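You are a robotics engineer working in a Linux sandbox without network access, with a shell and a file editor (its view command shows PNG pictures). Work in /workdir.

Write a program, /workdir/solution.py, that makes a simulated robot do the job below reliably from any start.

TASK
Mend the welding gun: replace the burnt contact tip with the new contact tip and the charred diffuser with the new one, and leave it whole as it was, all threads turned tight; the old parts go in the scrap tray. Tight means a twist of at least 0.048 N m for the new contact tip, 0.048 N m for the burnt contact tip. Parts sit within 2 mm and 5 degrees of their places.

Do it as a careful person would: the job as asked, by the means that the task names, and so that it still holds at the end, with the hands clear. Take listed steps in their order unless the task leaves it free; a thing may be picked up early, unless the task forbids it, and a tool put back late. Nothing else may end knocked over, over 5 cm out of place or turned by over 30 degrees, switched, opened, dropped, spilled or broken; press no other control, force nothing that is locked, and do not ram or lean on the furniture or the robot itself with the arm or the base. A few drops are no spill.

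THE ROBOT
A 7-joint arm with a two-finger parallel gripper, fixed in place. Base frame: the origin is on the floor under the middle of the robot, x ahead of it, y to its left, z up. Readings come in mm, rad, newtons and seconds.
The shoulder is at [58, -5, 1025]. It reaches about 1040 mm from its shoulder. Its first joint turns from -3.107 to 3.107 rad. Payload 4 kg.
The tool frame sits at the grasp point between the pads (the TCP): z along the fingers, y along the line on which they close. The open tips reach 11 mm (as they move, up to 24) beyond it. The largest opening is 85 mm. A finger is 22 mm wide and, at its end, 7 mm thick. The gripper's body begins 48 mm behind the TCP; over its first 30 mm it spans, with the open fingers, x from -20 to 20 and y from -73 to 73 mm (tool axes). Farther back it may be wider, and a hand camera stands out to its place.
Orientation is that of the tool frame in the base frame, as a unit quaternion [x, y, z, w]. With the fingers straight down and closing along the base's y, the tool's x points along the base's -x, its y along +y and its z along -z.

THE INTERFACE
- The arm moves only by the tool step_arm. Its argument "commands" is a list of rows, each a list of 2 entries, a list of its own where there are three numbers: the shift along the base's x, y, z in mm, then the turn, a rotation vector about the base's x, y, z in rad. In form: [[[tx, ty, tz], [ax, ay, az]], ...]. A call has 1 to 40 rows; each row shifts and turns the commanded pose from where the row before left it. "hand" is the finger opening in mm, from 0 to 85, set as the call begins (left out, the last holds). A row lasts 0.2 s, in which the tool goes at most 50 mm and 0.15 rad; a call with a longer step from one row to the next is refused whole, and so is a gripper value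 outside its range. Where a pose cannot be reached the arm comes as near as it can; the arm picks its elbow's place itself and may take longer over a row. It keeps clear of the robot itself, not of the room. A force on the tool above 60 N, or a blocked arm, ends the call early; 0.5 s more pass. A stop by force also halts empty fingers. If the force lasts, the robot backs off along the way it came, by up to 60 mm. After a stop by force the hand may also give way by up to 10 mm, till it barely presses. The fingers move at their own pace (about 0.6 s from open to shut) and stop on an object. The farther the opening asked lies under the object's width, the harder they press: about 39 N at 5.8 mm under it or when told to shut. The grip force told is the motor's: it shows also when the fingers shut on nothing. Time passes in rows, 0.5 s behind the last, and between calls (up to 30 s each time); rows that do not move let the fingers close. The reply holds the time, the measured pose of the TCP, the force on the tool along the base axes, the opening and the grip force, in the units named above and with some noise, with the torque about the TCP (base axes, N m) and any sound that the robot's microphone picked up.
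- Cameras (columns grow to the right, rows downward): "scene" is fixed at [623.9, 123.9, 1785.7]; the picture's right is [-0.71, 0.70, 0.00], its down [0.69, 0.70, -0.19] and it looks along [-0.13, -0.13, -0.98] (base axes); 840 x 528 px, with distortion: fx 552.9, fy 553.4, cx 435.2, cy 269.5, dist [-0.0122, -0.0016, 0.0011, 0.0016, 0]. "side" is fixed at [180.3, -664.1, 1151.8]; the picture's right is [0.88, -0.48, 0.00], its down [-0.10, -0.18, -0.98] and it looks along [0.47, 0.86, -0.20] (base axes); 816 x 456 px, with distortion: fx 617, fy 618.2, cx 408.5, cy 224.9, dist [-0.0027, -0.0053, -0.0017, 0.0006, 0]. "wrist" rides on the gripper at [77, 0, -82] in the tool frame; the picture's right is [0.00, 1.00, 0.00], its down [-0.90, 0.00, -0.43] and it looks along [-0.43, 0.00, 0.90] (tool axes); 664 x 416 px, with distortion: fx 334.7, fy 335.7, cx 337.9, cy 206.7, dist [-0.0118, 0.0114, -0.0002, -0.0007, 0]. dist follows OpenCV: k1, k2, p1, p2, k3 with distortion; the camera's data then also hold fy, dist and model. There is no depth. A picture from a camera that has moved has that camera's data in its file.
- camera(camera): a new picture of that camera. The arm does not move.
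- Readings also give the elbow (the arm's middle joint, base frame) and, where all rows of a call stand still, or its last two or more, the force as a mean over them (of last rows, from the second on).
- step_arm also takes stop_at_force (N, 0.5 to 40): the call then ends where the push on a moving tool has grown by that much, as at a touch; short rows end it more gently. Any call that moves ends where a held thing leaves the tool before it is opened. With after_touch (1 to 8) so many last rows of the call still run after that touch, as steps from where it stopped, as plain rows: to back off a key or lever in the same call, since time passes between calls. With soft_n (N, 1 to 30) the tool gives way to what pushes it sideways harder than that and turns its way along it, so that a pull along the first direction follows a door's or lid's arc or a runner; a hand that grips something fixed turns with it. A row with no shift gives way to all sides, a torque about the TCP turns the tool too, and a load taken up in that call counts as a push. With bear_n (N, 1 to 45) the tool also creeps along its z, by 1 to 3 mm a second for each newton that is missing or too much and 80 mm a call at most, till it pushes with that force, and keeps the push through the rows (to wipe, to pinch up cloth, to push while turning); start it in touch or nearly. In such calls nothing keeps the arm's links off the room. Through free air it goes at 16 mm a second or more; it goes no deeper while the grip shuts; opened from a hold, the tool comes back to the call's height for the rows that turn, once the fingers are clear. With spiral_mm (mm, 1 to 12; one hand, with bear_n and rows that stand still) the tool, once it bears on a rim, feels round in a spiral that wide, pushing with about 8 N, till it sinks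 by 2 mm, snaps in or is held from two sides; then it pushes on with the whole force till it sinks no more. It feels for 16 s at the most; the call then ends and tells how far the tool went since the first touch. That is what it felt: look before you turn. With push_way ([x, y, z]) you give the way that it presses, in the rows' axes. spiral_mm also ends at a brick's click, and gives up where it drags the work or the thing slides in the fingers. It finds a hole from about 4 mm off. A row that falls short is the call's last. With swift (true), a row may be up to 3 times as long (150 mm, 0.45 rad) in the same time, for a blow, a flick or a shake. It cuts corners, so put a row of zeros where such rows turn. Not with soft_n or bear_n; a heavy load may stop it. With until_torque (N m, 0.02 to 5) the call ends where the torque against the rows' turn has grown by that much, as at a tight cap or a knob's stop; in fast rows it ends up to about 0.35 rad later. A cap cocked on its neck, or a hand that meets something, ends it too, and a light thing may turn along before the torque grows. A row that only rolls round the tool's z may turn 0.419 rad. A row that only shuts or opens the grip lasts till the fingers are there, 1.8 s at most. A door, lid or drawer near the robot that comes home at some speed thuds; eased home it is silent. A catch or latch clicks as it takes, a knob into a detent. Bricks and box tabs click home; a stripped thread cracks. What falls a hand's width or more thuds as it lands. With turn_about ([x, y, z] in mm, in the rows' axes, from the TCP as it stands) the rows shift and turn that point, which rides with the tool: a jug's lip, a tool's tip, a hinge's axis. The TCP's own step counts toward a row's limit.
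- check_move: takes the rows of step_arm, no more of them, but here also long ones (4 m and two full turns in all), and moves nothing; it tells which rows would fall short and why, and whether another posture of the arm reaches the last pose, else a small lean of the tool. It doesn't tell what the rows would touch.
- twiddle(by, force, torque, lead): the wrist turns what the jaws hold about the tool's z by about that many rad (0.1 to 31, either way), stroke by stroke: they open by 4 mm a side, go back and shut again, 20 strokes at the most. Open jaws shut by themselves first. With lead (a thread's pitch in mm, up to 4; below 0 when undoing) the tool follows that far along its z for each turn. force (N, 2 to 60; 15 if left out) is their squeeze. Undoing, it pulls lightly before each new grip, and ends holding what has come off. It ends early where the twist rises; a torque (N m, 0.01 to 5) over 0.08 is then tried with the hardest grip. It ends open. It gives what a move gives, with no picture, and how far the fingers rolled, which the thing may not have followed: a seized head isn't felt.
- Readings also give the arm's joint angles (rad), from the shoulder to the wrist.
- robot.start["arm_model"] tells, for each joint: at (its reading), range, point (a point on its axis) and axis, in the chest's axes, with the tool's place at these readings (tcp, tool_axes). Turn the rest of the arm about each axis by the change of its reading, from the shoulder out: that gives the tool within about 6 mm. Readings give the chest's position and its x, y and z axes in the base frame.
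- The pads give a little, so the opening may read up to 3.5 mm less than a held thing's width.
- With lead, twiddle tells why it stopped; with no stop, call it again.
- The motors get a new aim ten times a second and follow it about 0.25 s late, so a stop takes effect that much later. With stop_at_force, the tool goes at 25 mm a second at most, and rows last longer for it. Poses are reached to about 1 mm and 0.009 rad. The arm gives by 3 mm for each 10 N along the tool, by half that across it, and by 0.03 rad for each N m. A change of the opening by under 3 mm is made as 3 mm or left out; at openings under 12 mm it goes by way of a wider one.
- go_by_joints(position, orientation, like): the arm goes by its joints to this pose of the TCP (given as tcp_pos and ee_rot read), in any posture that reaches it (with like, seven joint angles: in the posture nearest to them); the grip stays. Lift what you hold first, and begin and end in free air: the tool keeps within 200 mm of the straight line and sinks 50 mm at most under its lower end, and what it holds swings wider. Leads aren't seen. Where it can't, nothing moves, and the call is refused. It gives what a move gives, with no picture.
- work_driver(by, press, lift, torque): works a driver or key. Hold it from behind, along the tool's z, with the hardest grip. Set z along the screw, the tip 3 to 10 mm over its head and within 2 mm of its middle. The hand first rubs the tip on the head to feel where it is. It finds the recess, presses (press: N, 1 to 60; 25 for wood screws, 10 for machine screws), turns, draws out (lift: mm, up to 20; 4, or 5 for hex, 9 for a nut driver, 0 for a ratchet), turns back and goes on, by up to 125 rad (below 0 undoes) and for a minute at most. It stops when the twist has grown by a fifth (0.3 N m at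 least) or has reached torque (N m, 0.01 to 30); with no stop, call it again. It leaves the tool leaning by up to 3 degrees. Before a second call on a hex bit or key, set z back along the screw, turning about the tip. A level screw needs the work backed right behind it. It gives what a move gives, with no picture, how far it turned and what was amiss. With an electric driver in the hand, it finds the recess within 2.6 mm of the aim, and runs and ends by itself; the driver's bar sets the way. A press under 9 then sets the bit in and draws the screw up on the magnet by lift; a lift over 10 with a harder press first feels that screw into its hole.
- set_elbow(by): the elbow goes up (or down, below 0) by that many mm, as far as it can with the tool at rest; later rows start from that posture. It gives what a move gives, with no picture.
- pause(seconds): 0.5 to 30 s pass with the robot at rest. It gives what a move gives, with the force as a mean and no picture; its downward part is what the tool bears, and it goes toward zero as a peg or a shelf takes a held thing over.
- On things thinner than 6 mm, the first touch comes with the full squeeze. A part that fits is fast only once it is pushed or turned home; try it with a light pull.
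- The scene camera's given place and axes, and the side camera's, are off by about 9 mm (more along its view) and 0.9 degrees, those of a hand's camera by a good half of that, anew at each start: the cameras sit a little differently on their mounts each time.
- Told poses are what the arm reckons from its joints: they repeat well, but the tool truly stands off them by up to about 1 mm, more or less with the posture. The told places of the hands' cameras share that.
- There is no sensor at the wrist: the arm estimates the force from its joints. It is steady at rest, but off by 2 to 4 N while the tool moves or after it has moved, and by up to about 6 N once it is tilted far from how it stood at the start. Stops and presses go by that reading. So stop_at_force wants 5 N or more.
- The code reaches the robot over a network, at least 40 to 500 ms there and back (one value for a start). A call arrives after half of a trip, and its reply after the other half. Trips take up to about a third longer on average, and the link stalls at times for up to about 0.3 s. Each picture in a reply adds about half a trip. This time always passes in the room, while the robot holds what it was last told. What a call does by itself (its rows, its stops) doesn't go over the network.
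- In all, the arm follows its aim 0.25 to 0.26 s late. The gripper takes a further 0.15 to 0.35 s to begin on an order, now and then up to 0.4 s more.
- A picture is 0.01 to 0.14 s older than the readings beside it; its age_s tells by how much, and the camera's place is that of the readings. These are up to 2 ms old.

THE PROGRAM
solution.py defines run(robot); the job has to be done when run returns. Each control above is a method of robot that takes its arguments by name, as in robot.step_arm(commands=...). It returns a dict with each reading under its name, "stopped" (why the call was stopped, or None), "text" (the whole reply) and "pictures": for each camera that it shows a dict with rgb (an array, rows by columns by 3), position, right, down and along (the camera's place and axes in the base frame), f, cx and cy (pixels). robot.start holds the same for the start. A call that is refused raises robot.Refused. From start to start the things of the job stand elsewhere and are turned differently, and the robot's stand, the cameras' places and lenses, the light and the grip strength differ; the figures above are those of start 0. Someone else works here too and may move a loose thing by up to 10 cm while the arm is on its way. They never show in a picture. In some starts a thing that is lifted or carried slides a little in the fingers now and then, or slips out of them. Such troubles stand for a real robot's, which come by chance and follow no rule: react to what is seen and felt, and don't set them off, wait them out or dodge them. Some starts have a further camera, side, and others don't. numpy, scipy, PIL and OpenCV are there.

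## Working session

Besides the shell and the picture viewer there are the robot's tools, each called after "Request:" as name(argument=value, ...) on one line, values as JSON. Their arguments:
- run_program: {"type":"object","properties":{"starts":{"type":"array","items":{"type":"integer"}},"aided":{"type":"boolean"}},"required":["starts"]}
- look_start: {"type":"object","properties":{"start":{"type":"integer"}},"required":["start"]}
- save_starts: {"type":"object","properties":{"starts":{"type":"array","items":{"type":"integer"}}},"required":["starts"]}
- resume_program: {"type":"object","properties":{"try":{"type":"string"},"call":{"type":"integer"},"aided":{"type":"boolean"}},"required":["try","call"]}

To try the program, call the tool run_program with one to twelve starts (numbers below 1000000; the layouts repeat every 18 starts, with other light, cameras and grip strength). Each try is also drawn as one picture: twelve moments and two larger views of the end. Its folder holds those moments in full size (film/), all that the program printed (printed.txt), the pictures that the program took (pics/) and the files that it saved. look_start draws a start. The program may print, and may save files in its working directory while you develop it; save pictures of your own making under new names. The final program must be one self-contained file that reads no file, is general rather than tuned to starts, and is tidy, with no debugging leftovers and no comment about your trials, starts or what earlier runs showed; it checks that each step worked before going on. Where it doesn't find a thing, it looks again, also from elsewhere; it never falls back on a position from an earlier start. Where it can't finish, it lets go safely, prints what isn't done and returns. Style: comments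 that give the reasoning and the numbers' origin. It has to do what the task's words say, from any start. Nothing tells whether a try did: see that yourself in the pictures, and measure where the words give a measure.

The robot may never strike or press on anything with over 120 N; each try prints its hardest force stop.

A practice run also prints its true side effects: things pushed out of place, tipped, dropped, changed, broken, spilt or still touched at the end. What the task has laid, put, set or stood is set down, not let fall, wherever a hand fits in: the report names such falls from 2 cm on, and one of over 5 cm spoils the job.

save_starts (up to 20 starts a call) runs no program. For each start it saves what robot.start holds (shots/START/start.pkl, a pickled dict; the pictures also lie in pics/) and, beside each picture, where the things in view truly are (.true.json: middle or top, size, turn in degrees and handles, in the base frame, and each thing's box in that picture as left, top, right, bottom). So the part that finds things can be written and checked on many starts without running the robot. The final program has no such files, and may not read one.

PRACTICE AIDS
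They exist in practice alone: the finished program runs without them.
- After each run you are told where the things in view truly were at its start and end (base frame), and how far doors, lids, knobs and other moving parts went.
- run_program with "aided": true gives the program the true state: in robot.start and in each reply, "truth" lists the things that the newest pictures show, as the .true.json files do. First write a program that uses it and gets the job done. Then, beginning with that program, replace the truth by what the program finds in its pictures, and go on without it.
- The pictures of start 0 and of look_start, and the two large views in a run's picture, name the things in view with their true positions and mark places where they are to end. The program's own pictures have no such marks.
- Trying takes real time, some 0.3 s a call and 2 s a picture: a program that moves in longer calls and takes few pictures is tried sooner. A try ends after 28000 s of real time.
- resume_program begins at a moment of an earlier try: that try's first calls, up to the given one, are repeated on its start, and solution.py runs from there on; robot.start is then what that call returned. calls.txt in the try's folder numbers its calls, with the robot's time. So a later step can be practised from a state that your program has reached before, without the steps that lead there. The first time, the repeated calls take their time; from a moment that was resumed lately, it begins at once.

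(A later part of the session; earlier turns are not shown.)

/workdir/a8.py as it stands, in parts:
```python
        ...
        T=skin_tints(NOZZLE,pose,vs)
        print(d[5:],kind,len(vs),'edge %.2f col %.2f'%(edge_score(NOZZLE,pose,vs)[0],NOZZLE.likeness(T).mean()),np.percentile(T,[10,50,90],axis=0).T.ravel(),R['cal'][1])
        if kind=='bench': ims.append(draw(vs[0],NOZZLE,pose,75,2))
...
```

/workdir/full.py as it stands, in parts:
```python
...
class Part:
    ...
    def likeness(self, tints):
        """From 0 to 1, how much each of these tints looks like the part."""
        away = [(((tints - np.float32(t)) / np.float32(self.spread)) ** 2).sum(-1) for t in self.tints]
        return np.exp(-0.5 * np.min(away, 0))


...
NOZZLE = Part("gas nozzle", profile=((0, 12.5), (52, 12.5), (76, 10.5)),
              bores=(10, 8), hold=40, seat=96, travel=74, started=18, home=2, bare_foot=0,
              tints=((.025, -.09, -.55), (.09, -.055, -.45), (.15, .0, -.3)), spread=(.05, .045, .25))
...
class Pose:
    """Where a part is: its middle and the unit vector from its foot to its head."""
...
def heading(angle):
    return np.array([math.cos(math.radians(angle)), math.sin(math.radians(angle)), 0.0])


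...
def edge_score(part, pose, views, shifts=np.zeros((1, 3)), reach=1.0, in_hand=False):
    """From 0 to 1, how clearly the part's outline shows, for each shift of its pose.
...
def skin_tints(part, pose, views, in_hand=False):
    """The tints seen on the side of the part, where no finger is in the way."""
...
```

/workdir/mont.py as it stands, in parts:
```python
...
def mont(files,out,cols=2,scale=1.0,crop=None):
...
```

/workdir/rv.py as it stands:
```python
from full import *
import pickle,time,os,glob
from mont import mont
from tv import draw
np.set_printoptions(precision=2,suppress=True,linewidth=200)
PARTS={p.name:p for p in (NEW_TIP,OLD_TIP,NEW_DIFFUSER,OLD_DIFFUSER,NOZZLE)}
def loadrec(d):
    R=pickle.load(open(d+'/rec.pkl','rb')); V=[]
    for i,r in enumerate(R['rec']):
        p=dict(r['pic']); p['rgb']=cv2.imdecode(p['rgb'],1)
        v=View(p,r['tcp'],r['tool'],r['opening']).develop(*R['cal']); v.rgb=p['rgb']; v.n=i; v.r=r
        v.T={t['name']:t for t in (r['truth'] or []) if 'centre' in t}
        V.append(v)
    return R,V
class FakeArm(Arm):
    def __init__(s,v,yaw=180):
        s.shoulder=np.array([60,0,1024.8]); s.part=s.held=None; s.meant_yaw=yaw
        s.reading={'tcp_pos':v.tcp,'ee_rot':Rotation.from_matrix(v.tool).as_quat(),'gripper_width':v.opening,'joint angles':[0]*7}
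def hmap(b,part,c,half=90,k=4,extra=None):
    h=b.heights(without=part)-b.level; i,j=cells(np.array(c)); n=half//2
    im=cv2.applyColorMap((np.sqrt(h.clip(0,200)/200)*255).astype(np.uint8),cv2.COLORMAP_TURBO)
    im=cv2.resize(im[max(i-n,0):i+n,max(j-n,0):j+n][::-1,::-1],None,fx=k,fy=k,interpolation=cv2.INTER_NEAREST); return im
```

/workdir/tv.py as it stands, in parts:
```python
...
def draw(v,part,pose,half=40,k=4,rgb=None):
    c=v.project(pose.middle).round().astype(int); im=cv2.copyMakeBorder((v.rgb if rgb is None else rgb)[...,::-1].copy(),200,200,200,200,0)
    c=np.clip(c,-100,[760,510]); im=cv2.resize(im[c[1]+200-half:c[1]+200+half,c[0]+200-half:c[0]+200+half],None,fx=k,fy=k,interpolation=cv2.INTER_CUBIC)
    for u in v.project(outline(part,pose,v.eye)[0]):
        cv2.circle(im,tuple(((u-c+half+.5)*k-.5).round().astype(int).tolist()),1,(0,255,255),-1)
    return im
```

```bash
cd /workdir && cp full.py good_024.py; cut -c1-260 runs/024_start36/log.txt; cat tv.py | head -30; cat mont.py
```

```text
survey #0 0s
   refine gas nozzle [6, 7, 8] [680.  100.3 873.8] d [0.4 0.1 0.7] 0.41  err [-0.   0.3 -0.2] tilt 0
   search new contact tip [0, 1, 2, 3, 4, 5] [([565.0, 83.0, 746.0], 'L13', (0.48)), ([555.0, 81.0, 758.0], 'S1', (0.25)), ([567.0, 85.0, 758.0], 'S-1', (0.21))] 
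   search new diffuser [0, 1, 2, 3, 4, 5] [([746.0, 44.0, 751.0], 'S-1', (0.31)), ([614.0, -497.0, 749.0], 'L-169', (0.29)), ([561.0, -500.0, 749.0], 'L176', (0.26))] holes 0.01/-0.04
remove #22 42s gas nozzle
take #22 42s gas nozzle
  grip gas nozzle [680.1 100.4 892.1] yaw 270 pitch -0 w 25.2 f 49 [-0.2 -0.  18.3] 0
   #29 62s step_arm {'bear_n': 16} [680.4, 100.4, 911.9] F [1.2, 0.1, -1.2] w 25.2 heard: pop
park #30 65s
   #32 70s step_arm {} [602.4, -15.4, 816.5] F [1.6, 2.3, 0.8] w 0.0 stopped in row 16: the held thing left the tool
LOST #32 70s gas nozzle
   #34 74s pause {'seconds': 2} [602.3, -15.3, 816.1] F [1.5, 0.5, 0.8] w 38.9 
   search gas nozzle [9, 10] [([604.0, 46.0, 752.0], 'L81', (0.2)), ([602.0, 38.0, 778.0], 'S1', (0.1)), ([598.0, 87.0, 778.0], 'S1', (0.09))] 
  inspect gas nozzle -> None
LOOK_OVER #41 84s
   search gas nozzle [11, 12, 13, 14, 15, 16] [([601.0, 47.0, 752.0], 'L81', (0.25)), ([721.0, 436.0, 752.0], 'L-132', (0.18)), ([769.0, 495.0, 752.0], 'L48', (0.17))] 
   search gas nozzle [17, 18] [([604.0, 47.0, 752.0], 'L81', (0.23)), ([600.0, 19.0, 778.0], 'S-1', (0.11)), ([655.0, 106.0, 760.0], 'L-90', (0.02))] 
  inspect gas nozzle -> None
   search gas nozzle [19, 20] [([682.0, 340.0, 752.0], 'L85', (0.17)), ([679.0, 313.0, 778.0], 'S1', (0.17)), ([764.0, 481.0, 752.0], 'L-133', (0.13))] 
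  inspect gas nozzle -> None
   search gas nozzle [21, 22] [([782.0, 511.0, 752.0], 'L49', (0.15)), ([790.0, 493.0, 778.0], 'S-1', (0.14)), ([713.0, 436.0, 752.0], 'L48', (0.1))] 
  inspect gas nozzle -> None
LOOK_OVER #81 177s
   search gas nozzle [23, 24, 25, 26, 27, 28, 29] [([604.0, 47.0, 752.0], 'L81', (0.26)), ([791.0, 515.0, 752.0], 'L-132', (0.19)), ([736.0, 454.0, 752.0], 'L-134', (0.17))] 
   search gas nozzle [30, 31] [([604.0, 46.0, 752.0], 'L81', (0.24)), ([604.0, 67.0, 778.0], 'S1', (0.1)), ([688.0, -71.0, 752.0], 'L-91', (0.04))] 
  inspect gas nozzle -> None
   search gas nozzle [32] [([780.0, 509.0, 752.0], 'L48', (0.18)), ([743.0, 460.0, 778.0], 'S-1', (0.16)), ([731.0, 445.0, 778.0], 'S1', (0.14))] 
  inspect gas nozzle -> None
   search gas nozzle [33, 34] [([793.0, 512.0, 752.0], 'L-136', (0.17)), ([727.0, 441.0, 752.0], 'L-132', (0.15)), ([753.0, 469.0, 778.0], 'S-1', (0.13))] 
  inspect gas nozzle -> None
withdraw #120 259s
from full import *
import pickle,time,os
from mont import mont
np.set_printoptions(precision=1,suppress=True,linewidth=200)
def load(n):
    D=pickle.load(open(f'data/{n}.pkl','rb'))
    V=[View(p,np.array(t),Rotation.from_quat(q).as_matrix(),85) for _,p,t,q,_ in D['views']]
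    for v,d in zip(V,D['views']): v.rgb=d[1]['rgb']
    f=f'data/{n}.cal'
    if not os.path.exists(f): pickle.dump(calibrate(V[:6]),open(f,'wb'))
    e,c,h=pickle.load(open(f,'rb'))
    return [v.develop(e,c) for v in V],D['truth'],e,c,h
def draw(v,part,pose,half=40,k=4,rgb=None):
    c=v.project(pose.middle).round().astype(int); im=cv2.copyMakeBorder((v.rgb if rgb is None else rgb)[...,::-1].copy(),200,200,200,200,0)
    c=np.clip(c,-100,[760,510]); im=cv2.resize(im[c[1]+200-half:c[1]+200+half,c[0]+200-half:c[0]+200+half],None,fx=k,fy=k,interpolation=cv2.INTER_CUBIC)
    for u in v.project(outline(part,pose,v.eye)[0]):
        cv2.circle(im,tuple(((u-c+half+.5)*k-.5).round().astype(int).tolist()),1,(0,255,255),-1)
    return im
import sys,cv2,numpy as np
def mont(files,out,cols=2,scale=1.0,crop=None):
    ims=[]
    for f in files:
        im=cv2.imread(f) if isinstance(f,str) else f
        if crop: im=im[crop[1]:crop[3],crop[0]:crop[2]]
        im=cv2.resize(im,None,fx=scale,fy=scale,interpolation=cv2.INTER_CUBIC)
        if isinstance(f,str): cv2.putText(im,'/'.join(f.split('/')[-2:])[-28:],(3,12),0,0.4,(0,255,255),1)
        ims.append(im)
    h=max(i.shape[0] for i in ims); w=max(i.shape[1] for i in ims)
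    ims=[cv2.copyMakeBorder(i,0,h-i.shape[0],0,w-i.shape[1],0) for i in ims]
    while len(ims)%cols: ims.append(np.zeros_like(ims[0]))
    cv2.imwrite(out,np.vstack([np.hstack(ims[i:i+cols]) for i in range(0,len(ims),cols)]))
if __name__=='__main__':
    out,cols,scale,crop=sys.argv[1:5]
    mont(sys.argv[5:],out,int(cols),float(scale),None if crop=='-' else [int(x) for x in crop.split(',')])
```

```bash
cd /workdir && for s in 35 33 34; do echo == $s; grep -v "refine\|twiddle" runs/024_start$s/log.txt | sed -n '/new diffuser/,$p' | cut -c1-230; done
```

```text
== 35
   search new diffuser [0, 1, 2, 3, 4, 5] [([548.0, 85.0, 751.0], 'S1', (0.49)), ([549.0, 87.0, 750.0], 'L170', (0.27)), ([826.0, -111.0, 750.0], 'L-22', (0.27))] holes -0.02/0.01
remove #23 40s gas nozzle
take #23 40s gas nozzle
  grip gas nozzle [679.9 149.2 892.8] yaw 90 pitch -0 w 25.2 f 45 [-0.2  0.  18.4] 0
   #29 56s step_arm {'bear_n': 16} [680.1, 149.3, 906.3] F [-0.2, 0.3, -7.3] w 25.2 
   #30 59s step_arm {'bear_n': 16} [680.3, 149.5, 954.8] F [-0.3, 1.6, -2.3] w 25.2 heard: pop
park #31 61s
   in hand gas nozzle 9 exp [-0.2  0.  18.4] 0.2 got [-1.1  0.  20.1] -1.1 0.47 true [-0.6 -0.6 19. ] 0
  carry -> (array([544. , 182.5, 798.5]), 90, 1) [ 0.6  0.8  0.5  1.6 -0.5  0.9 -1.6]
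   #36 69s step_arm {'stop_at_force': 7} [544.0, 182.7, 796.6] F [-1.8, 0.4, -0.6] w 25.2 stopped in row 9: touch
   search gas nozzle [10, 11] [([544.0, 184.0, 778.0], 'S1', (0.43)), ([543.0, 209.0, 753.0], 'L-89', (0.13)), ([641.0, 144.0, 786.0], 'S-1', (0.06))] 
  inspect gas nozzle -> (array([544.2, 183.8, 778.4]), '0.43', ' err [ 0.2 -0.2  0.4] tilt 0')
remove #45 80s burnt contact tip
take #45 80s burnt contact tip
  grip burnt contact tip [679.6 149.5 913.5] yaw 180 pitch 0 w 12.0 f 46 [ 0.2  0.  21.1] -0
  grip burnt contact tip [680.2 150.2 924. ] yaw 370 pitch -0 w 12.0 f 46 [ 0.2  0.  20.9] -0
put_in_tray #56 229s
   in hand burnt contact tip 13 exp [ 0.2  0.  20.9] -0.1 got [ 0.1  0.  21.6] -0.4 0.40 true [ 0.   0.3 22.1] 0
  carry -> (array([561.5, 377.9, 784.1]), 330, 0) [ 0.5  1.  -0.4  1.1  0.4  1.1  1.7]
   #66 241s step_arm {'stop_at_force': 7} [560.7, 377.4, 783.5] F [-1.4, 1.6, 0.6] w 12.0 stopped in row 9: touch
   search burnt contact tip [14, 15] [([561.0, 377.0, 762.0], 'S1', (0.49)), ([674.0, 337.0, 758.0], 'S1', (0.21)), ([664.0, 303.0, 754.0], 'L96', (0.2))] 
  inspect burnt contact tip -> (array([560.6, 377.4, 762.4]), '0.49', ' err [-0.4 -0.6  0.4] tilt 0')
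remove #75 252s charred diffuser
take #75 252s charred diffuser
  grip charred diffuser [679.9 149.3 886.3] yaw 240 pitch 0 w 18.8 f 46 [ 0.  -0.  16.9] 0
put_in_tray #85 269s
   in hand charred diffuser 17 exp [ 0.  -0.  16.9] 0.0 got [-0.5  0.  17.8] 2.4 0.45 true [-0.1 -0.4 17. ] 0
  carry -> (array([564.3, 321.9, 773.3]), 240, -2) [ 0.5  0.9 -0.1  1.3  0.1  0.9  0.4]
   #96 282s step_arm {'stop_at_force': 7} [564.5, 321.9, 772.5] F [0.2, 1.8, 1.6] w 18.8 stopped in row 9: touch
   search charred diffuser [18, 19] [([565.0, 323.0, 755.0], 'S1', (0.45)), ([566.0, 322.0, 754.0], 'L138', (0.26)), ([681.0, 359.0, 750.0], 'L-3', (0.13))] 
  inspect charred diffuser -> (array([565.2, 323. , 755.4]), '0.45', ' err [ 0.2 -0.   0.4] tilt 0')
install #105 293s new diffuser
   search new diffuser [20, 21] [([548.0, 86.0, 751.0], 'S1', (0.53)), ([547.0, 85.0, 750.0], 'L-145', (0.23)), ([427.0, 34.0, 750.0], 'L-4', (0.13))] holes 0.74/-0.00
  inspect new diffuser -> (array([547.9,  86.1, 751.4]), '0.53', ' err [-0.1  0.1  0.4] tilt 0')
take #111 303s new diffuser
  grip new diffuser [547.3  86.3 767.2] yaw 225 pitch -0 w 19.2 f 46 [ 0.1  0.  15.8] 0
put_on #126 322s
   in hand new diffuser 23 exp [ 0.1  0.  15.8] 0.2 got [-0.1  0.  16.4] 1.7 0.35 true [ 0.1  0.5 16.6] 0
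  carry -> (array([679.5, 149.1, 885.9]), 225, -2) [ 0.2  0.9 -0.   0.9  0.   1.4  0.6]
   #131 330s step_arm {'stop_at_force': 7} [679.5, 149.2, 885.3] F [-0.1, 3.0, 1.9] w 19.2 stopped in row 12: touch
   #132 332s step_arm {'bear_n': 5} [679.5, 149.3, 885.3] F [-1.2, 2.3, 5.5] w 19.2 
  inspect new diffuser -> (array([680. , 149.6, 868.9]), '0.52', ' err [-0.  -0.4 -0.1] tilt 0')
install #141 344s new contact tip
   search new contact tip [26, 27] [([625.0, 142.0, 746.0], 'L-94', (0.52)), ([626.0, 147.0, 758.0], 'S1', (0.32)), ([625.0, 141.0, 758.0], 'S-1', (0.27))] 
  inspect new contact tip -> (array([625.4, 141.6, 746.4]), '0.52', ' err [-0.6 -0.4  0.4] tilt 90')
take #147 354s new contact tip
LOST #163 386s new contact tip
   #165 390s pause {'seconds': 2} [561.8, 60.5, 798.9] F [-0.7, 1.5, -1.3] w 25.6 
   search new contact tip [28, 29] [([573.0, 60.0, 746.0], 'L-94', (0.52)), ([571.0, 64.0, 758.0], 'S-1', (0.23)), ([571.0, 64.0, 758.0], 'S1', (0.22))] 
  inspect new contact tip -> (array([572.5,  60.3, 746.4]), '0.52', ' err [0.5 0.3 0.4] tilt 90')
take #172 400s new contact tip
  grip new contact tip [572.4  56.3 766.6] yaw 87 pitch 0 w 12.0 f 46 [-3.5  0.  20.2] 90
put_on #183 418s
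   in hand new contact tip 31 exp [-3.5  0.  20.2] 90.0 got [-4.5  0.  21.2] 89.2 0.20 true [-3.8 -0.  20. ] 0
  carry -> (array([669.2, 167.7, 897.3]), 120, -89) [ 1.2  1.6  1.3  1.1  0.2  1.2 -1.8]
   #190 433s step_arm {'bear_n': 8, 'spiral_mm': 4} [669.4, 167.4, 901.6] F [-2.5, 1.3, 1.7] w 12.0 the tool went since the first touch: [-0.3, -0.2, 0.0] | stopped in row 8: it sank and bears again, or is held from two sides
   #195 445s go_by_joints {'position': [500.0, 100.0, 1090.0]} [499.6, 99.4, 1090.4] F [-1.6, 0.5, -0.2] w 25.6 
  inspect new contact tip -> (array([679.7, 149.4, 897. ]), '0.46', ' err [-0.3 -0.6  0. ] tilt 0')
screw_tight #202 454s
  inspect new contact tip -> (array([680.2, 149.7, 893.4]), '0.48', ' err [ 0.2 -0.3  1.4] tilt 0')
install #222 613s gas nozzle
   search gas nozzle [36, 37] [([544.0, 184.0, 778.0], 'S1', (0.4)), ([563.0, 168.0, 753.0], 'L143', (0.11)), ([424.0, 147.0, 753.0], 'L-90', (0.08))] 
  inspect gas nozzle -> (array([544.4, 184.1, 778.4]), '0.40', ' err [0.4 0.1 0.4] tilt 0')
take #228 622s gas nozzle
  grip gas nozzle [544.9 184.3 796.7] yaw 330 pitch 0 w 25.2 f 46 [ 0.7 -0.  18.3] -0
put_on #242 642s
   in hand gas nozzle 39 exp [ 0.7 -0.  18.3] -0.4 got [ 0.5  0.  19.3] -1.4 0.32 true [ 0.   0.1 18.8] 0
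  carry -> (array([679.8, 149.3, 893.7]), 315, 1) [ 0.1  0.9 -0.6  0.7  0.5  1.6  1.9]
   #249 654s step_arm {'stop_at_force': 7} [680.1, 149.7, 906.5] F [-0.3, 3.3, -1.0] w 25.2 stopped in row 22: touch
   #250 656s step_arm {'bear_n': 12} [679.8, 149.4, 900.4] F [-3.3, 3.3, 10.2] w 25.2 
  inspect gas nozzle -> (array([680.4, 149.2, 881.8]), '0.38', ' err [ 0.4 -0.8 -0.2] tilt 0')
press_home #259 669s
  grip gas nozzle [679.9 149.9 899.9] yaw 210 pitch 0 w 26.0 f 46 [-0.4  0.  18.1] -0
   #270 686s step_arm {'bear_n': 14} [680.4, 150.0, 893.3] F [-2.5, 3.0, 12.4] w 26.0 heard: snap
   #271 688s step_arm {'bear_n': 14} [680.7, 150.1, 890.2] F [-3.0, 1.5, 12.7] w 25.2 
  inspect gas nozzle -> (array([680.1, 149.5, 873.7]), '0.39', ' err [ 0.1 -0.5 -0.3] tilt 0')
remove #280 701s burnt contact tip
   search burnt contact tip [44, 45] [([560.0, 378.0, 762.0], 'S1', (0.5)), ([676.0, 347.0, 758.0], 'S-1', (0.26)), ([560.0, 386.0, 750.0], 'L-88', (0.25))] 
  inspect burnt contact tip -> (array([560.3, 377.7, 762.4]), '0.50', ' err [-0.7 -0.3  0.4] tilt 0')
remove #287 713s charred diffuser
   search charred diffuser [46, 47] [([565.0, 322.0, 755.0], 'S1', (0.44)), ([564.0, 321.0, 754.0], 'L20', (0.26)), ([656.0, 268.0, 758.0], 'L3', (0.02))] 
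  inspect charred diffuser -> (array([565.2, 322.4, 755.4]), '0.44', ' err [ 0.2 -0.6  0.4] tilt 0')
withdraw #293 722s
== 33
   search new diffuser [0, 1, 2, 3, 4, 5] [([526.0, -39.0, 751.0], 'S1', (0.55)), ([526.0, -39.0, 749.0], 'L175', (0.28)), ([789.0, -42.0, 749.0], 'L179', (0.23))] holes 0.00/0.01
remove #22 40s gas nozzle
take #22 40s gas nozzle
  grip gas nozzle [580.4 149.3 891.9] yaw 270 pitch -0 w 25.2 f 44 [-0. -0. 18.] 0
   #36 67s step_arm {'bear_n': 16} [579.8, 149.7, 899.4] F [4.9, 1.3, -12.5] w 25.2 
   #37 70s step_arm {'bear_n': 16} [579.5, 149.6, 939.9] F [0.1, 0.4, -1.8] w 25.2 heard: pop
park #38 72s
   in hand gas nozzle 9 exp [-0. -0. 18.] 0.2 got [ 0.4  0.  18.2] -0.8 0.42 true [ 0.6 -0.1 18. ] 0
  carry -> (array([488. ,  43.9, 796.1]), 270, 1) [ 0.3  0.6  0.3  1.9 -0.2  0.7  1.7]
   #43 80s step_arm {'stop_at_force': 7} [487.8, 43.6, 796.0] F [-1.2, 0.1, -1.0] w 25.2 stopped in row 8: touch
   search gas nozzle [10, 11] [([488.0, 43.0, 778.0], 'S1', (0.4)), ([487.0, 35.0, 752.0], 'L90', (0.11)), ([527.0, -66.0, 752.0], 'L96', (0.05))] 
  inspect gas nozzle -> (array([487.6,  43.2, 777.9]), '0.40', ' err [-0.4 -0.8 -0.1] tilt 0')
remove #52 93s burnt contact tip
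take #52 93s burnt contact tip
  grip burnt contact tip [579.5 149.4 912. ] yaw 180 pitch 0 w 11.9 f 44 [ 0.3  0.  20.1] -0
  grip burnt contact tip [579.  149.3 921.9] yaw 389 pitch 1 w 11.9 f 44 [ 0.2 -0.  19.9] -0
put_in_tray #67 248s
   in hand burnt contact tip 13 exp [ 0.2 -0.  19.9] -0.1 got [-0.5  0.  20.3] -0.9 0.52 true [-0.1  0.2 20.3] 0
  carry -> (array([419.4, 309.8, 782.1]), 330, 1) [ 0.4  0.8 -0.5  1.7  0.5  0.8  1.5]
   #75 260s step_arm {'stop_at_force': 7} [419.3, 309.8, 781.9] F [0.4, -0.8, 0.3] w 11.9 stopped in row 7: touch
   search burnt contact tip [14, 15] [([420.0, 309.0, 762.0], 'S1', (0.48)), ([329.0, 252.0, 746.0], 'L90', (0.19)), ([425.0, 312.0, 750.0], 'L34', (0.15))] 
  inspect burnt contact tip -> (array([419.8, 309.3, 761.9]), '0.48', ' err [-0.2 -0.7 -0.1] tilt 0')
remove #84 272s charred diffuser
take #84 272s charred diffuser
  grip charred diffuser [579.6 149.4 885.4] yaw 240 pitch -0 w 19.1 f 44 [-0.   0.  16.5] 0
put_in_tray #94 291s
   in hand charred diffuser 17 exp [-0.   0.  16.5] 0.1 got [ 0.4  0.  16.7] 2.5 0.41 true [ 1.  -0.5 16.7] 1
  carry -> (array([441.8, 257.5, 771.5]), 270, -2) [ 0.4  0.7 -0.3  1.8  0.2  0.6  0.8]
   #105 306s step_arm {'stop_at_force': 7} [442.1, 257.6, 771.5] F [0.7, 1.3, -0.2] w 19.1 stopped in row 8: touch
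   search charred diffuser [18, 19] [([442.0, 259.0, 755.0], 'S1', (0.47)), ([440.0, 258.0, 753.0], 'L-1', (0.21)), ([415.0, 308.0, 755.0], 'S1', (0.09))] 
  inspect charred diffuser -> (array([442.3, 258.9, 754.9]), '0.47', ' err [ 0.3 -0.1 -0.1] tilt 0')
install #114 318s new diffuser
   search new diffuser [20, 21] [([526.0, -38.0, 751.0], 'S1', (0.51)), ([525.0, -38.0, 749.0], 'L-0', (0.17)), ([589.0, -81.0, 751.0], 'S-1', (0.01))] holes 0.73/-0.00
  inspect new diffuser -> (array([525.7, -38.5, 750.9]), '0.51', ' err [-0.3 -0.5 -0.1] tilt 0')
take #120 330s new diffuser
  grip new diffuser [525.3 -39.1 767.2] yaw 90 pitch 0 w 19.4 f 44 [-0.4 -0.  16.3] -0
put_on #127 342s
   in hand new diffuser 23 exp [-0.4 -0.  16.3] -0.1 got [-0.7  0.  16.6] 1.8 0.28 true [-1.1 -0.2 16. ] 0
  carry -> (array([579.7, 149.2, 885.5]), 90, -2) [ 0.7  0.7  0.7  1.3 -0.4  1.2 -1.5]
   #132 352s step_arm {'stop_at_force': 7} [579.9, 149.1, 885.5] F [-1.5, 0.1, 1.8] w 19.4 stopped in row 13: touch
   #133 354s step_arm {'bear_n': 5} [579.9, 149.1, 885.5] F [-2.6, -0.2, 4.9] w 19.4 
  inspect new diffuser -> (array([580.1, 149.7, 867.6]), '0.51', ' err [ 0.1 -0.3 -1.4] tilt 0')
install #142 367s new contact tip
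   search new contact tip [26, 27] [([458.0, 129.0, 746.0], 'L-161', (0.49)), ([462.0, 133.0, 758.0], 'S1', (0.22)), ([461.0, 132.0, 758.0], 'S1', (0.21))] 
  inspect new contact tip -> (array([458.2, 129. , 745.9]), '0.49', ' err [ 0.2 -0.  -0.1] tilt 90')
take #148 377s new contact tip
  grip new contact tip [453.8 127.5 766.3] yaw 199 pitch -0 w 11.9 f 44 [ 4.2  0.  20.5] -90
put_on #156 391s
park #156 391s
   in hand new contact tip 29 exp [ 4.2  0.  20.5] -89.8 got [ 4.   0.  21.2] -88.8 0.27 true [ 4.9 -0.3 20.1] 90
  carry -> (array([675.8,  58.1, 767. ]), 240, -1) [ 0.1  1.  -0.   1.2  0.   1.   1. ]
   #161 400s step_arm {'stop_at_force': 7} [675.9, 57.7, 766.7] F [-0.8, 0.7, 0.6] w 11.9 stopped in row 8: touch
   search new contact tip [30, 31] [([674.0, 64.0, 746.0], 'L-120', (0.52)), ([677.0, 68.0, 758.0], 'S1', (0.3)), ([677.0, 68.0, 758.0], 'S1', (0.3))] 
  inspect new contact tip -> (array([674.2,  64.5, 745.9]), '0.52', ' err [ 0.2 -0.5 -0.1] tilt 90')
take #170 412s new contact tip
  grip new contact tip [672.3  60.4 766. ] yaw 61 pitch -0 w 11.9 f 44 [-4.3 -0.  20.1] 90
put_on #179 428s
   in hand new contact tip 33 exp [-4.3 -0.  20.1] 90.1 got [-4.7  0.  20.5] 88.5 0.22 true [-4.4 -0.1 19.2] 0
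  carry -> (array([569.5, 167. , 897.1]), 120, -88) [ 1.4  1.4  1.1  1.4  0.4  1.2 -2.1]
   #189 461s step_arm {'bear_n': 8, 'spiral_mm': 4} [571.3, 167.5, 902.0] F [8.1, 1.3, 5.1] w 11.9 the tool went since the first touch: [1.4, 0.5, -0.2]
  inspect new contact tip -> (array([580. , 149.4, 897.2]), '0.49', ' err [-0.  -0.6  0.2] tilt 0')
screw_tight #200 480s
  inspect new contact tip -> (array([579.9, 149.8, 892.4]), '0.46', ' err [-0.1 -0.2  0.4] tilt 0')
install #217 630s gas nozzle
   search gas nozzle [38, 39] [([487.0, 43.0, 778.0], 'S1', (0.4)), ([487.0, 30.0, 752.0], 'L91', (0.11)), ([592.0, 6.0, 778.0], 'S-1', (0.06))] 
  inspect gas nozzle -> (array([487.5,  43.3, 777.9]), '0.40', ' err [-0.5 -0.7 -0.1] tilt 0')
take #223 640s gas nozzle
  grip gas nozzle [488.3  43.5 796.1] yaw 270 pitch 0 w 25.2 f 44 [-0.3 -0.  18.2] -0
put_on #231 656s
   in hand gas nozzle 41 exp [-0.3 -0.  18.2] -0.1 got [-0.2  0.  18.7] -0.6 0.31 true [ 0.9  0.4 17.9] 0
  carry -> (array([579.7, 149.7, 892.5]), 270, 1) [ 0.1  0.6 -0.4  1.2  0.3  1.3  1.1]
   #236 667s step_arm {'stop_at_force': 7} [580.0, 149.8, 905.5] F [0.7, -0.5, -3.7] w 25.2 stopped in row 22: touch
   #237 669s step_arm {'bear_n': 12} [579.8, 150.1, 900.0] F [-4.2, -1.2, 10.7] w 25.2 
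  inspect gas nozzle -> (array([579.6, 149.9, 881.2]), '0.42', ' err [-0.4 -0.1 -0.8] tilt 1')
press_home #246 682s
  grip gas nozzle [579.9 149.2 898.6] yaw 180 pitch -0 w 25.2 f 44 [-0.2 -0.  17.4] 0
   #257 701s step_arm {'bear_n': 14} [580.1, 149.2, 892.5] F [-3.3, -0.7, 13.1] w 25.2 
   #258 704s step_arm {'bear_n': 17} [580.2, 149.3, 889.9] F [-4.2, -0.9, 16.9] w 25.2 heard: snap
   #259 707s step_arm {'bear_n': 17} [581.2, 149.4, 888.3] F [-3.4, -1.3, 20.4] w 25.2 
  inspect gas nozzle -> (array([579.9, 149.3, 873.8]), '0.43', ' err [-0.1 -0.7 -0.2] tilt 0')
remove #268 720s burnt contact tip
   search burnt contact tip [46, 47] [([420.0, 309.0, 762.0], 'S1', (0.43)), ([444.0, 265.0, 762.0], 'S1', (0.21)), ([444.0, 265.0, 762.0], 'S1', (0.21))] 
  inspect burnt contact tip -> (array([419.5, 309.2, 761.9]), '0.43', ' err [-0.5 -0.8 -0.1] tilt 0')
remove #274 730s charred diffuser
   search charred diffuser [48, 49] [([442.0, 259.0, 755.0], 'S1', (0.47)), ([440.0, 259.0, 753.0], 'L-0', (0.21)), ([412.0, 309.0, 753.0], 'L-11', (0.08))] 
  inspect charred diffuser -> (array([442. , 258.8, 754.9]), '0.47', ' err [ 0.  -0.2 -0.1] tilt 0')
withdraw #280 739s
== 34
   search new diffuser [0, 1, 2, 3, 4, 5] [([670.0, 158.0, 751.0], 'S1', (0.39)), ([672.0, 158.0, 750.0], 'L-14', (0.27)), ([822.0, -99.0, 750.0], 'L-171', (0.24))] holes 0.02/0.00
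remove #22 42s gas nozzle
take #22 42s gas nozzle
  grip gas nozzle [580.3 149.2 893.9] yaw 270 pitch 0 w 25.2 f 53 [ 0.3  0.  19.5] -0
   #31 65s step_arm {'bear_n': 16} [580.6, 149.6, 920.3] F [-0.1, 0.6, -1.3] w 25.2 heard: pop
park #32 68s
   in hand gas nozzle 9 exp [ 0.3  0.  19.5] -0.2 got [-0.6  0.  20.5] -1.2 0.45 true [ 0.2 -0.5 19.5] 0
  carry -> (array([442. , 129. , 798.9]), 270, 1) [-0.1  0.7 -0.6  1.9  0.6  0.7  0.7]
   #37 77s step_arm {'stop_at_force': 7} [441.7, 129.1, 797.9] F [-0.8, 1.8, 1.6] w 25.2 stopped in row 7: touch
   search gas nozzle [10, 11] [([442.0, 128.0, 778.0], 'S1', (0.44)), ([441.0, 110.0, 753.0], 'L90', (0.12)), ([322.0, 62.0, 778.0], 'S1', (0.11))] 
  inspect gas nozzle -> (array([442. , 127.7, 778.4]), '0.44', ' err [ 0.  -0.3  0.4] tilt 0')
remove #46 90s burnt contact tip
take #46 90s burnt contact tip
  grip burnt contact tip [579.9 149.  913. ] yaw 180 pitch 0 w 11.9 f 53 [ 0.5 -0.  20.6] -0
  grip burnt contact tip [580.4 148.7 922.2] yaw 389 pitch 0 w 11.9 f 52 [ 0.5  0.  20.4] -0
put_in_tray #61 250s
   in hand burnt contact tip 13 exp [ 0.5  0.  20.4] -0.2 got [-0.4  0.  20.8] -0.5 0.25 true [ 1.7  0.4 20.3] 0
  carry -> (array([457.4, 441.3, 783.2]), 330, 1) [ 0.6  1.  -0.5  1.2  0.5  1.1  1.4]
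   #69 264s step_arm {'stop_at_force': 7} [456.8, 441.8, 782.6] F [2.1, 1.0, 2.0] w 11.9 stopped in row 7: touch
   search burnt contact tip [14, 15] [([457.0, 442.0, 762.0], 'S1', (0.48)), ([594.0, 457.0, 746.0], 'L-123', (0.27)), ([584.0, 415.0, 746.0], 'L-147', (0.2))] 
  inspect burnt contact tip -> (array([457.3, 442. , 762.4]), '0.48', ' err [1.3 0.  0.4] tilt 0')
remove #78 277s charred diffuser
take #78 277s charred diffuser
  grip charred diffuser [580.7 149.3 885.5] yaw 240 pitch -0 w 18.7 f 53 [-0.1 -0.  16.1] 0
put_in_tray #88 298s
   in hand charred diffuser 17 exp [-0.1 -0.  16.1] 0.3 got [-0.4  0.  16.2] 2.3 0.45 true [-1.1 -1.4 16.4] 0
  carry -> (array([491.8, 392.4, 771.6]), 210, -2) [ 0.7  0.9 -0.1  1.4  0.1  0.9 -0.3]
   #97 313s step_arm {'stop_at_force': 7} [491.7, 391.6, 771.8] F [1.9, 0.1, 3.8] w 18.7 stopped in row 7: touch
   search charred diffuser [18, 19] [([492.0, 392.0, 755.0], 'S1', (0.38)), ([492.0, 392.0, 754.0], 'L-176', (0.22)), ([579.0, 359.0, 750.0], 'L178', (0.14))] 
  inspect charred diffuser -> (array([492. , 392.2, 755.4]), '0.38', ' err [ 1.  -0.8  0.4] tilt 0')
install #107 331s new diffuser
   search new diffuser [20, 21] [([670.0, 158.0, 751.0], 'S1', (0.33)), ([773.0, 81.0, 750.0], 'L-126', (0.18)), ([734.0, 280.0, 751.0], 'S1', (0.18))] holes 0.41/-0.01
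  inspect new diffuser -> (array([670.2, 157.8, 751.4]), '0.33', ' err [ 0.2 -0.2  0.4] tilt 0')
take #114 348s new diffuser
LOST #118 354s new diffuser
   #120 359s pause {'seconds': 2} [670.1, 158.0, 805.6] F [1.4, -1.8, 1.9] w 32.3 
   search new diffuser [23, 24] [([670.0, 158.0, 751.0], 'S1', (0.36)), ([733.0, 281.0, 750.0], 'L-82', (0.18)), ([668.0, 156.0, 750.0], 'L86', (0.18))] holes 0.44/-0.01
  inspect new diffuser -> (array([670.4, 157.7, 751.4]), '0.36', ' err [ 0.4 -0.3  0.4] tilt 0')
take #128 373s new diffuser
  grip new diffuser [670.7 157.5 768. ] yaw 195 pitch 0 w 19.7 f 53 [ 0.  -0.  16.6] -0
put_on #139 396s
   in hand new diffuser 26 exp [ 0.  -0.  16.6] -0.0 got [-0.3  0.  17.3] 1.2 0.32 true [-0.7 -0.7 16.6] 0
  carry -> (array([580.3, 149.5, 886.7]), 195, -1) [ 0.2  0.6 -0.1  1.4  0.1  1.1 -0.1]
   #146 408s step_arm {'stop_at_force': 7} [580.8, 149.3, 886.0] F [0.7, 2.4, 2.9] w 19.7 stopped in row 12: touch
   #147 411s step_arm {'bear_n': 5} [580.8, 149.3, 886.0] F [0.2, 2.2, 6.2] w 19.7 
  inspect new diffuser -> (array([580.5, 149.2, 869.3]), '0.50', ' err [ 0.5 -0.8  0.3] tilt 0')
install #156 425s new contact tip
   search new contact tip [29, 30] [([631.0, -163.0, 746.0], 'L-11', (0.47)), ([642.0, -164.0, 758.0], 'S1', (0.26)), ([583.0, -46.0, 746.0], 'L-90', (0.21))] 
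  inspect new contact tip -> (array([ 630.5, -163.1,  746.4]), '0.47', ' err [ 0.5 -1.1  0.4] tilt 90')
take #162 437s new contact tip
  grip new contact tip [ 635.1 -163.9  766.8] yaw 169 pitch -0 w 11.9 f 53 [-4.5 -0.  20.4] 90
put_on #171 452s
   in hand new contact tip 32 exp [-4.5 -0.  20.4] 90.2 got [-4.8  0.  20.9] 88.1 0.20 true [-5.1  0.4 19.6] 0
  carry -> (array([570. , 167.4, 897.9]), 120, -88) [ 1.3  1.3  0.8  1.4  0.7  1.3 -2.3]
   #179 484s step_arm {'bear_n': 8, 'spiral_mm': 4} [570.1, 166.2, 902.4] F [7.7, 2.9, 6.6] w 11.9 the tool went since the first touch: [-0.2, -0.3, -0.5]
  inspect new contact tip -> (array([580.6, 149.4, 897.7]), '0.46', ' err [ 0.6 -0.6  0.7] tilt 0')
screw_tight #190 504s
  inspect new contact tip -> (array([580.8, 149.3, 893.5]), '0.44', ' err [ 0.8 -0.7  1.5] tilt 0')
install #207 656s gas nozzle
   search gas nozzle [37, 38] [([442.0, 128.0, 778.0], 'S1', (0.45)), ([444.0, 111.0, 753.0], 'L96', (0.12)), ([322.0, 61.0, 778.0], 'S1', (0.1))] 
  inspect gas nozzle -> (array([442.1, 127.8, 778.4]), '0.45', ' err [ 0.1 -0.2  0.4] tilt 0')
take #213 666s gas nozzle
  grip gas nozzle [441.8 127.9 796.6] yaw 270 pitch -0 w 25.2 f 53 [-0.1  0.  18.2] 0
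put_on #224 686s
   in hand gas nozzle 40 exp [-0.1  0.  18.2] 0.2 got [-1.6  0.  19.9] -1.2 0.35 true [ 0.1 -0.3 18.3] 0
  carry -> (array([580.3, 151.5, 894.3]), 270, 1) [ 0.1  0.6 -0.5  1.2  0.3  1.4  1.1]
   #229 699s step_arm {'stop_at_force': 7} [580.4, 151.1, 899.8] F [-0.5, -0.6, 0.7] w 25.2 stopped in row 24: touch
   #230 701s step_arm {'bear_n': 12} [580.3, 151.1, 899.5] F [-2.7, -2.3, 10.5] w 25.2 
  inspect gas nozzle -> (array([580.3, 149.7, 879.4]), '0.37', ' err [ 0.3 -1.3 -1.6] tilt 2')
press_home #239 715s
  grip gas nozzle [580.4 149.4 897.9] yaw 180 pitch 0 w 25.2 f 53 [-0.  -0.  18.5] -0
   #246 731s step_arm {'bear_n': 14} [580.3, 149.3, 890.4] F [-4.1, -0.9, 18.0] w 25.2 heard: snap
   #247 734s step_arm {'bear_n': 14} [580.5, 149.3, 889.9] F [-1.8, -2.0, 14.7] w 25.2 
  inspect gas nozzle -> (array([580.4, 149.1, 874.1]), '0.41', ' err [ 0.4 -0.9  0.1] tilt 0')
remove #256 748s burnt contact tip
   search burnt contact tip [45, 46] [([457.0, 442.0, 762.0], 'S1', (0.51)), ([493.0, 399.0, 762.0], 'S-1', (0.3)), ([577.0, 423.0, 746.0], 'L74', (0.27))] 
  inspect burnt contact tip -> (array([457. , 442.1, 762.4]), '0.51', ' err [1.  0.1 0.4] tilt 0')
remove #262 760s charred diffuser
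   search charred diffuser [47, 48] [([492.0, 392.0, 755.0], 'S1', (0.38)), ([492.0, 392.0, 754.0], 'L178', (0.23)), ([571.0, 335.0, 758.0], 'L175', (0.05))] 
  inspect charred diffuser -> (array([491.8, 392.2, 755.4]), '0.38', ' err [ 0.8 -0.8  0.4] tilt 0')
withdraw #269 774s
   #272 786s go_by_joints {'position': [500.0, 100.0, 1090.0]} [500.7, 100.0, 1090.0] F [3.2, 0.1, 0.6] w 85.3 
```

```bash
cd /workdir && cat > a10.py <<'E'
from rv import *
R,V=loadrec('runs/024_start36')
pose=Pose(np.array([604,46.3,752.5]),heading(81))
ims=[]
for i in (9,10,17,18,30,31,11,12,13,14,24,25):
    v=V[i]; t=skin_tints(NOZZLE,pose,[v])
    if len(t): print(i,'edge %.2f'%edge_score(NOZZLE,pose,[v])[0],'col %.2f'%NOZZLE.likeness(t).mean(),np.percentile(t,[10,50,90],axis=0).T.round(2).tolist())
    ims.append(draw(v,NOZZLE,pose,half=90,k=2))
mont(ims,'v/a.png',4)
E
python3 a10.py
```

```text
9 edge 0.34 col 0.29 [[0.14, 0.18, 0.2], [-0.01, 0.03, 0.11], [-0.4, 0.03, 0.47]]
10 edge 0.46 col 0.21 [[0.12, 0.15, 0.18], [-0.06, 0.06, 0.11], [-0.43, 0.12, 0.47]]
17 edge 0.40 col 0.18 [[0.14, 0.16, 0.21], [-0.01, 0.07, 0.11], [-0.45, 0.24, 0.5]]
18 edge 0.42 col 0.36 [[0.11, 0.19, 0.2], [-0.06, 0.03, 0.07], [-0.58, -0.14, 0.23]]
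30 edge 0.38 col 0.27 [[0.15, 0.18, 0.22], [-0.03, 0.01, 0.1], [-0.52, -0.11, 0.36]]
31 edge 0.43 col 0.40 [[0.1, 0.18, 0.21], [-0.07, 0.02, 0.06], [-0.61, -0.18, 0.23]]
11 edge 0.38 col 0.28 [[0.15, 0.17, 0.2], [-0.03, 0.05, 0.08], [-0.43, 0.16, 0.26]]
12 edge 0.44 col 0.35 [[0.12, 0.16, 0.19], [-0.05, 0.04, 0.12], [-0.39, 0.07, 0.47]]
13 edge 0.39 col 0.30 [[0.14, 0.16, 0.2], [-0.03, 0.03, 0.1], [-0.38, 0.12, 0.32]]
14 edge 0.43 col 0.23 [[0.14, 0.16, 0.17], [0.02, 0.09, 0.11], [-0.19, 0.22, 0.48]]
24 edge 0.57 col 0.21 [[0.14, 0.16, 0.21], [-0.0, 0.07, 0.12], [-0.39, 0.18, 0.39]]
```

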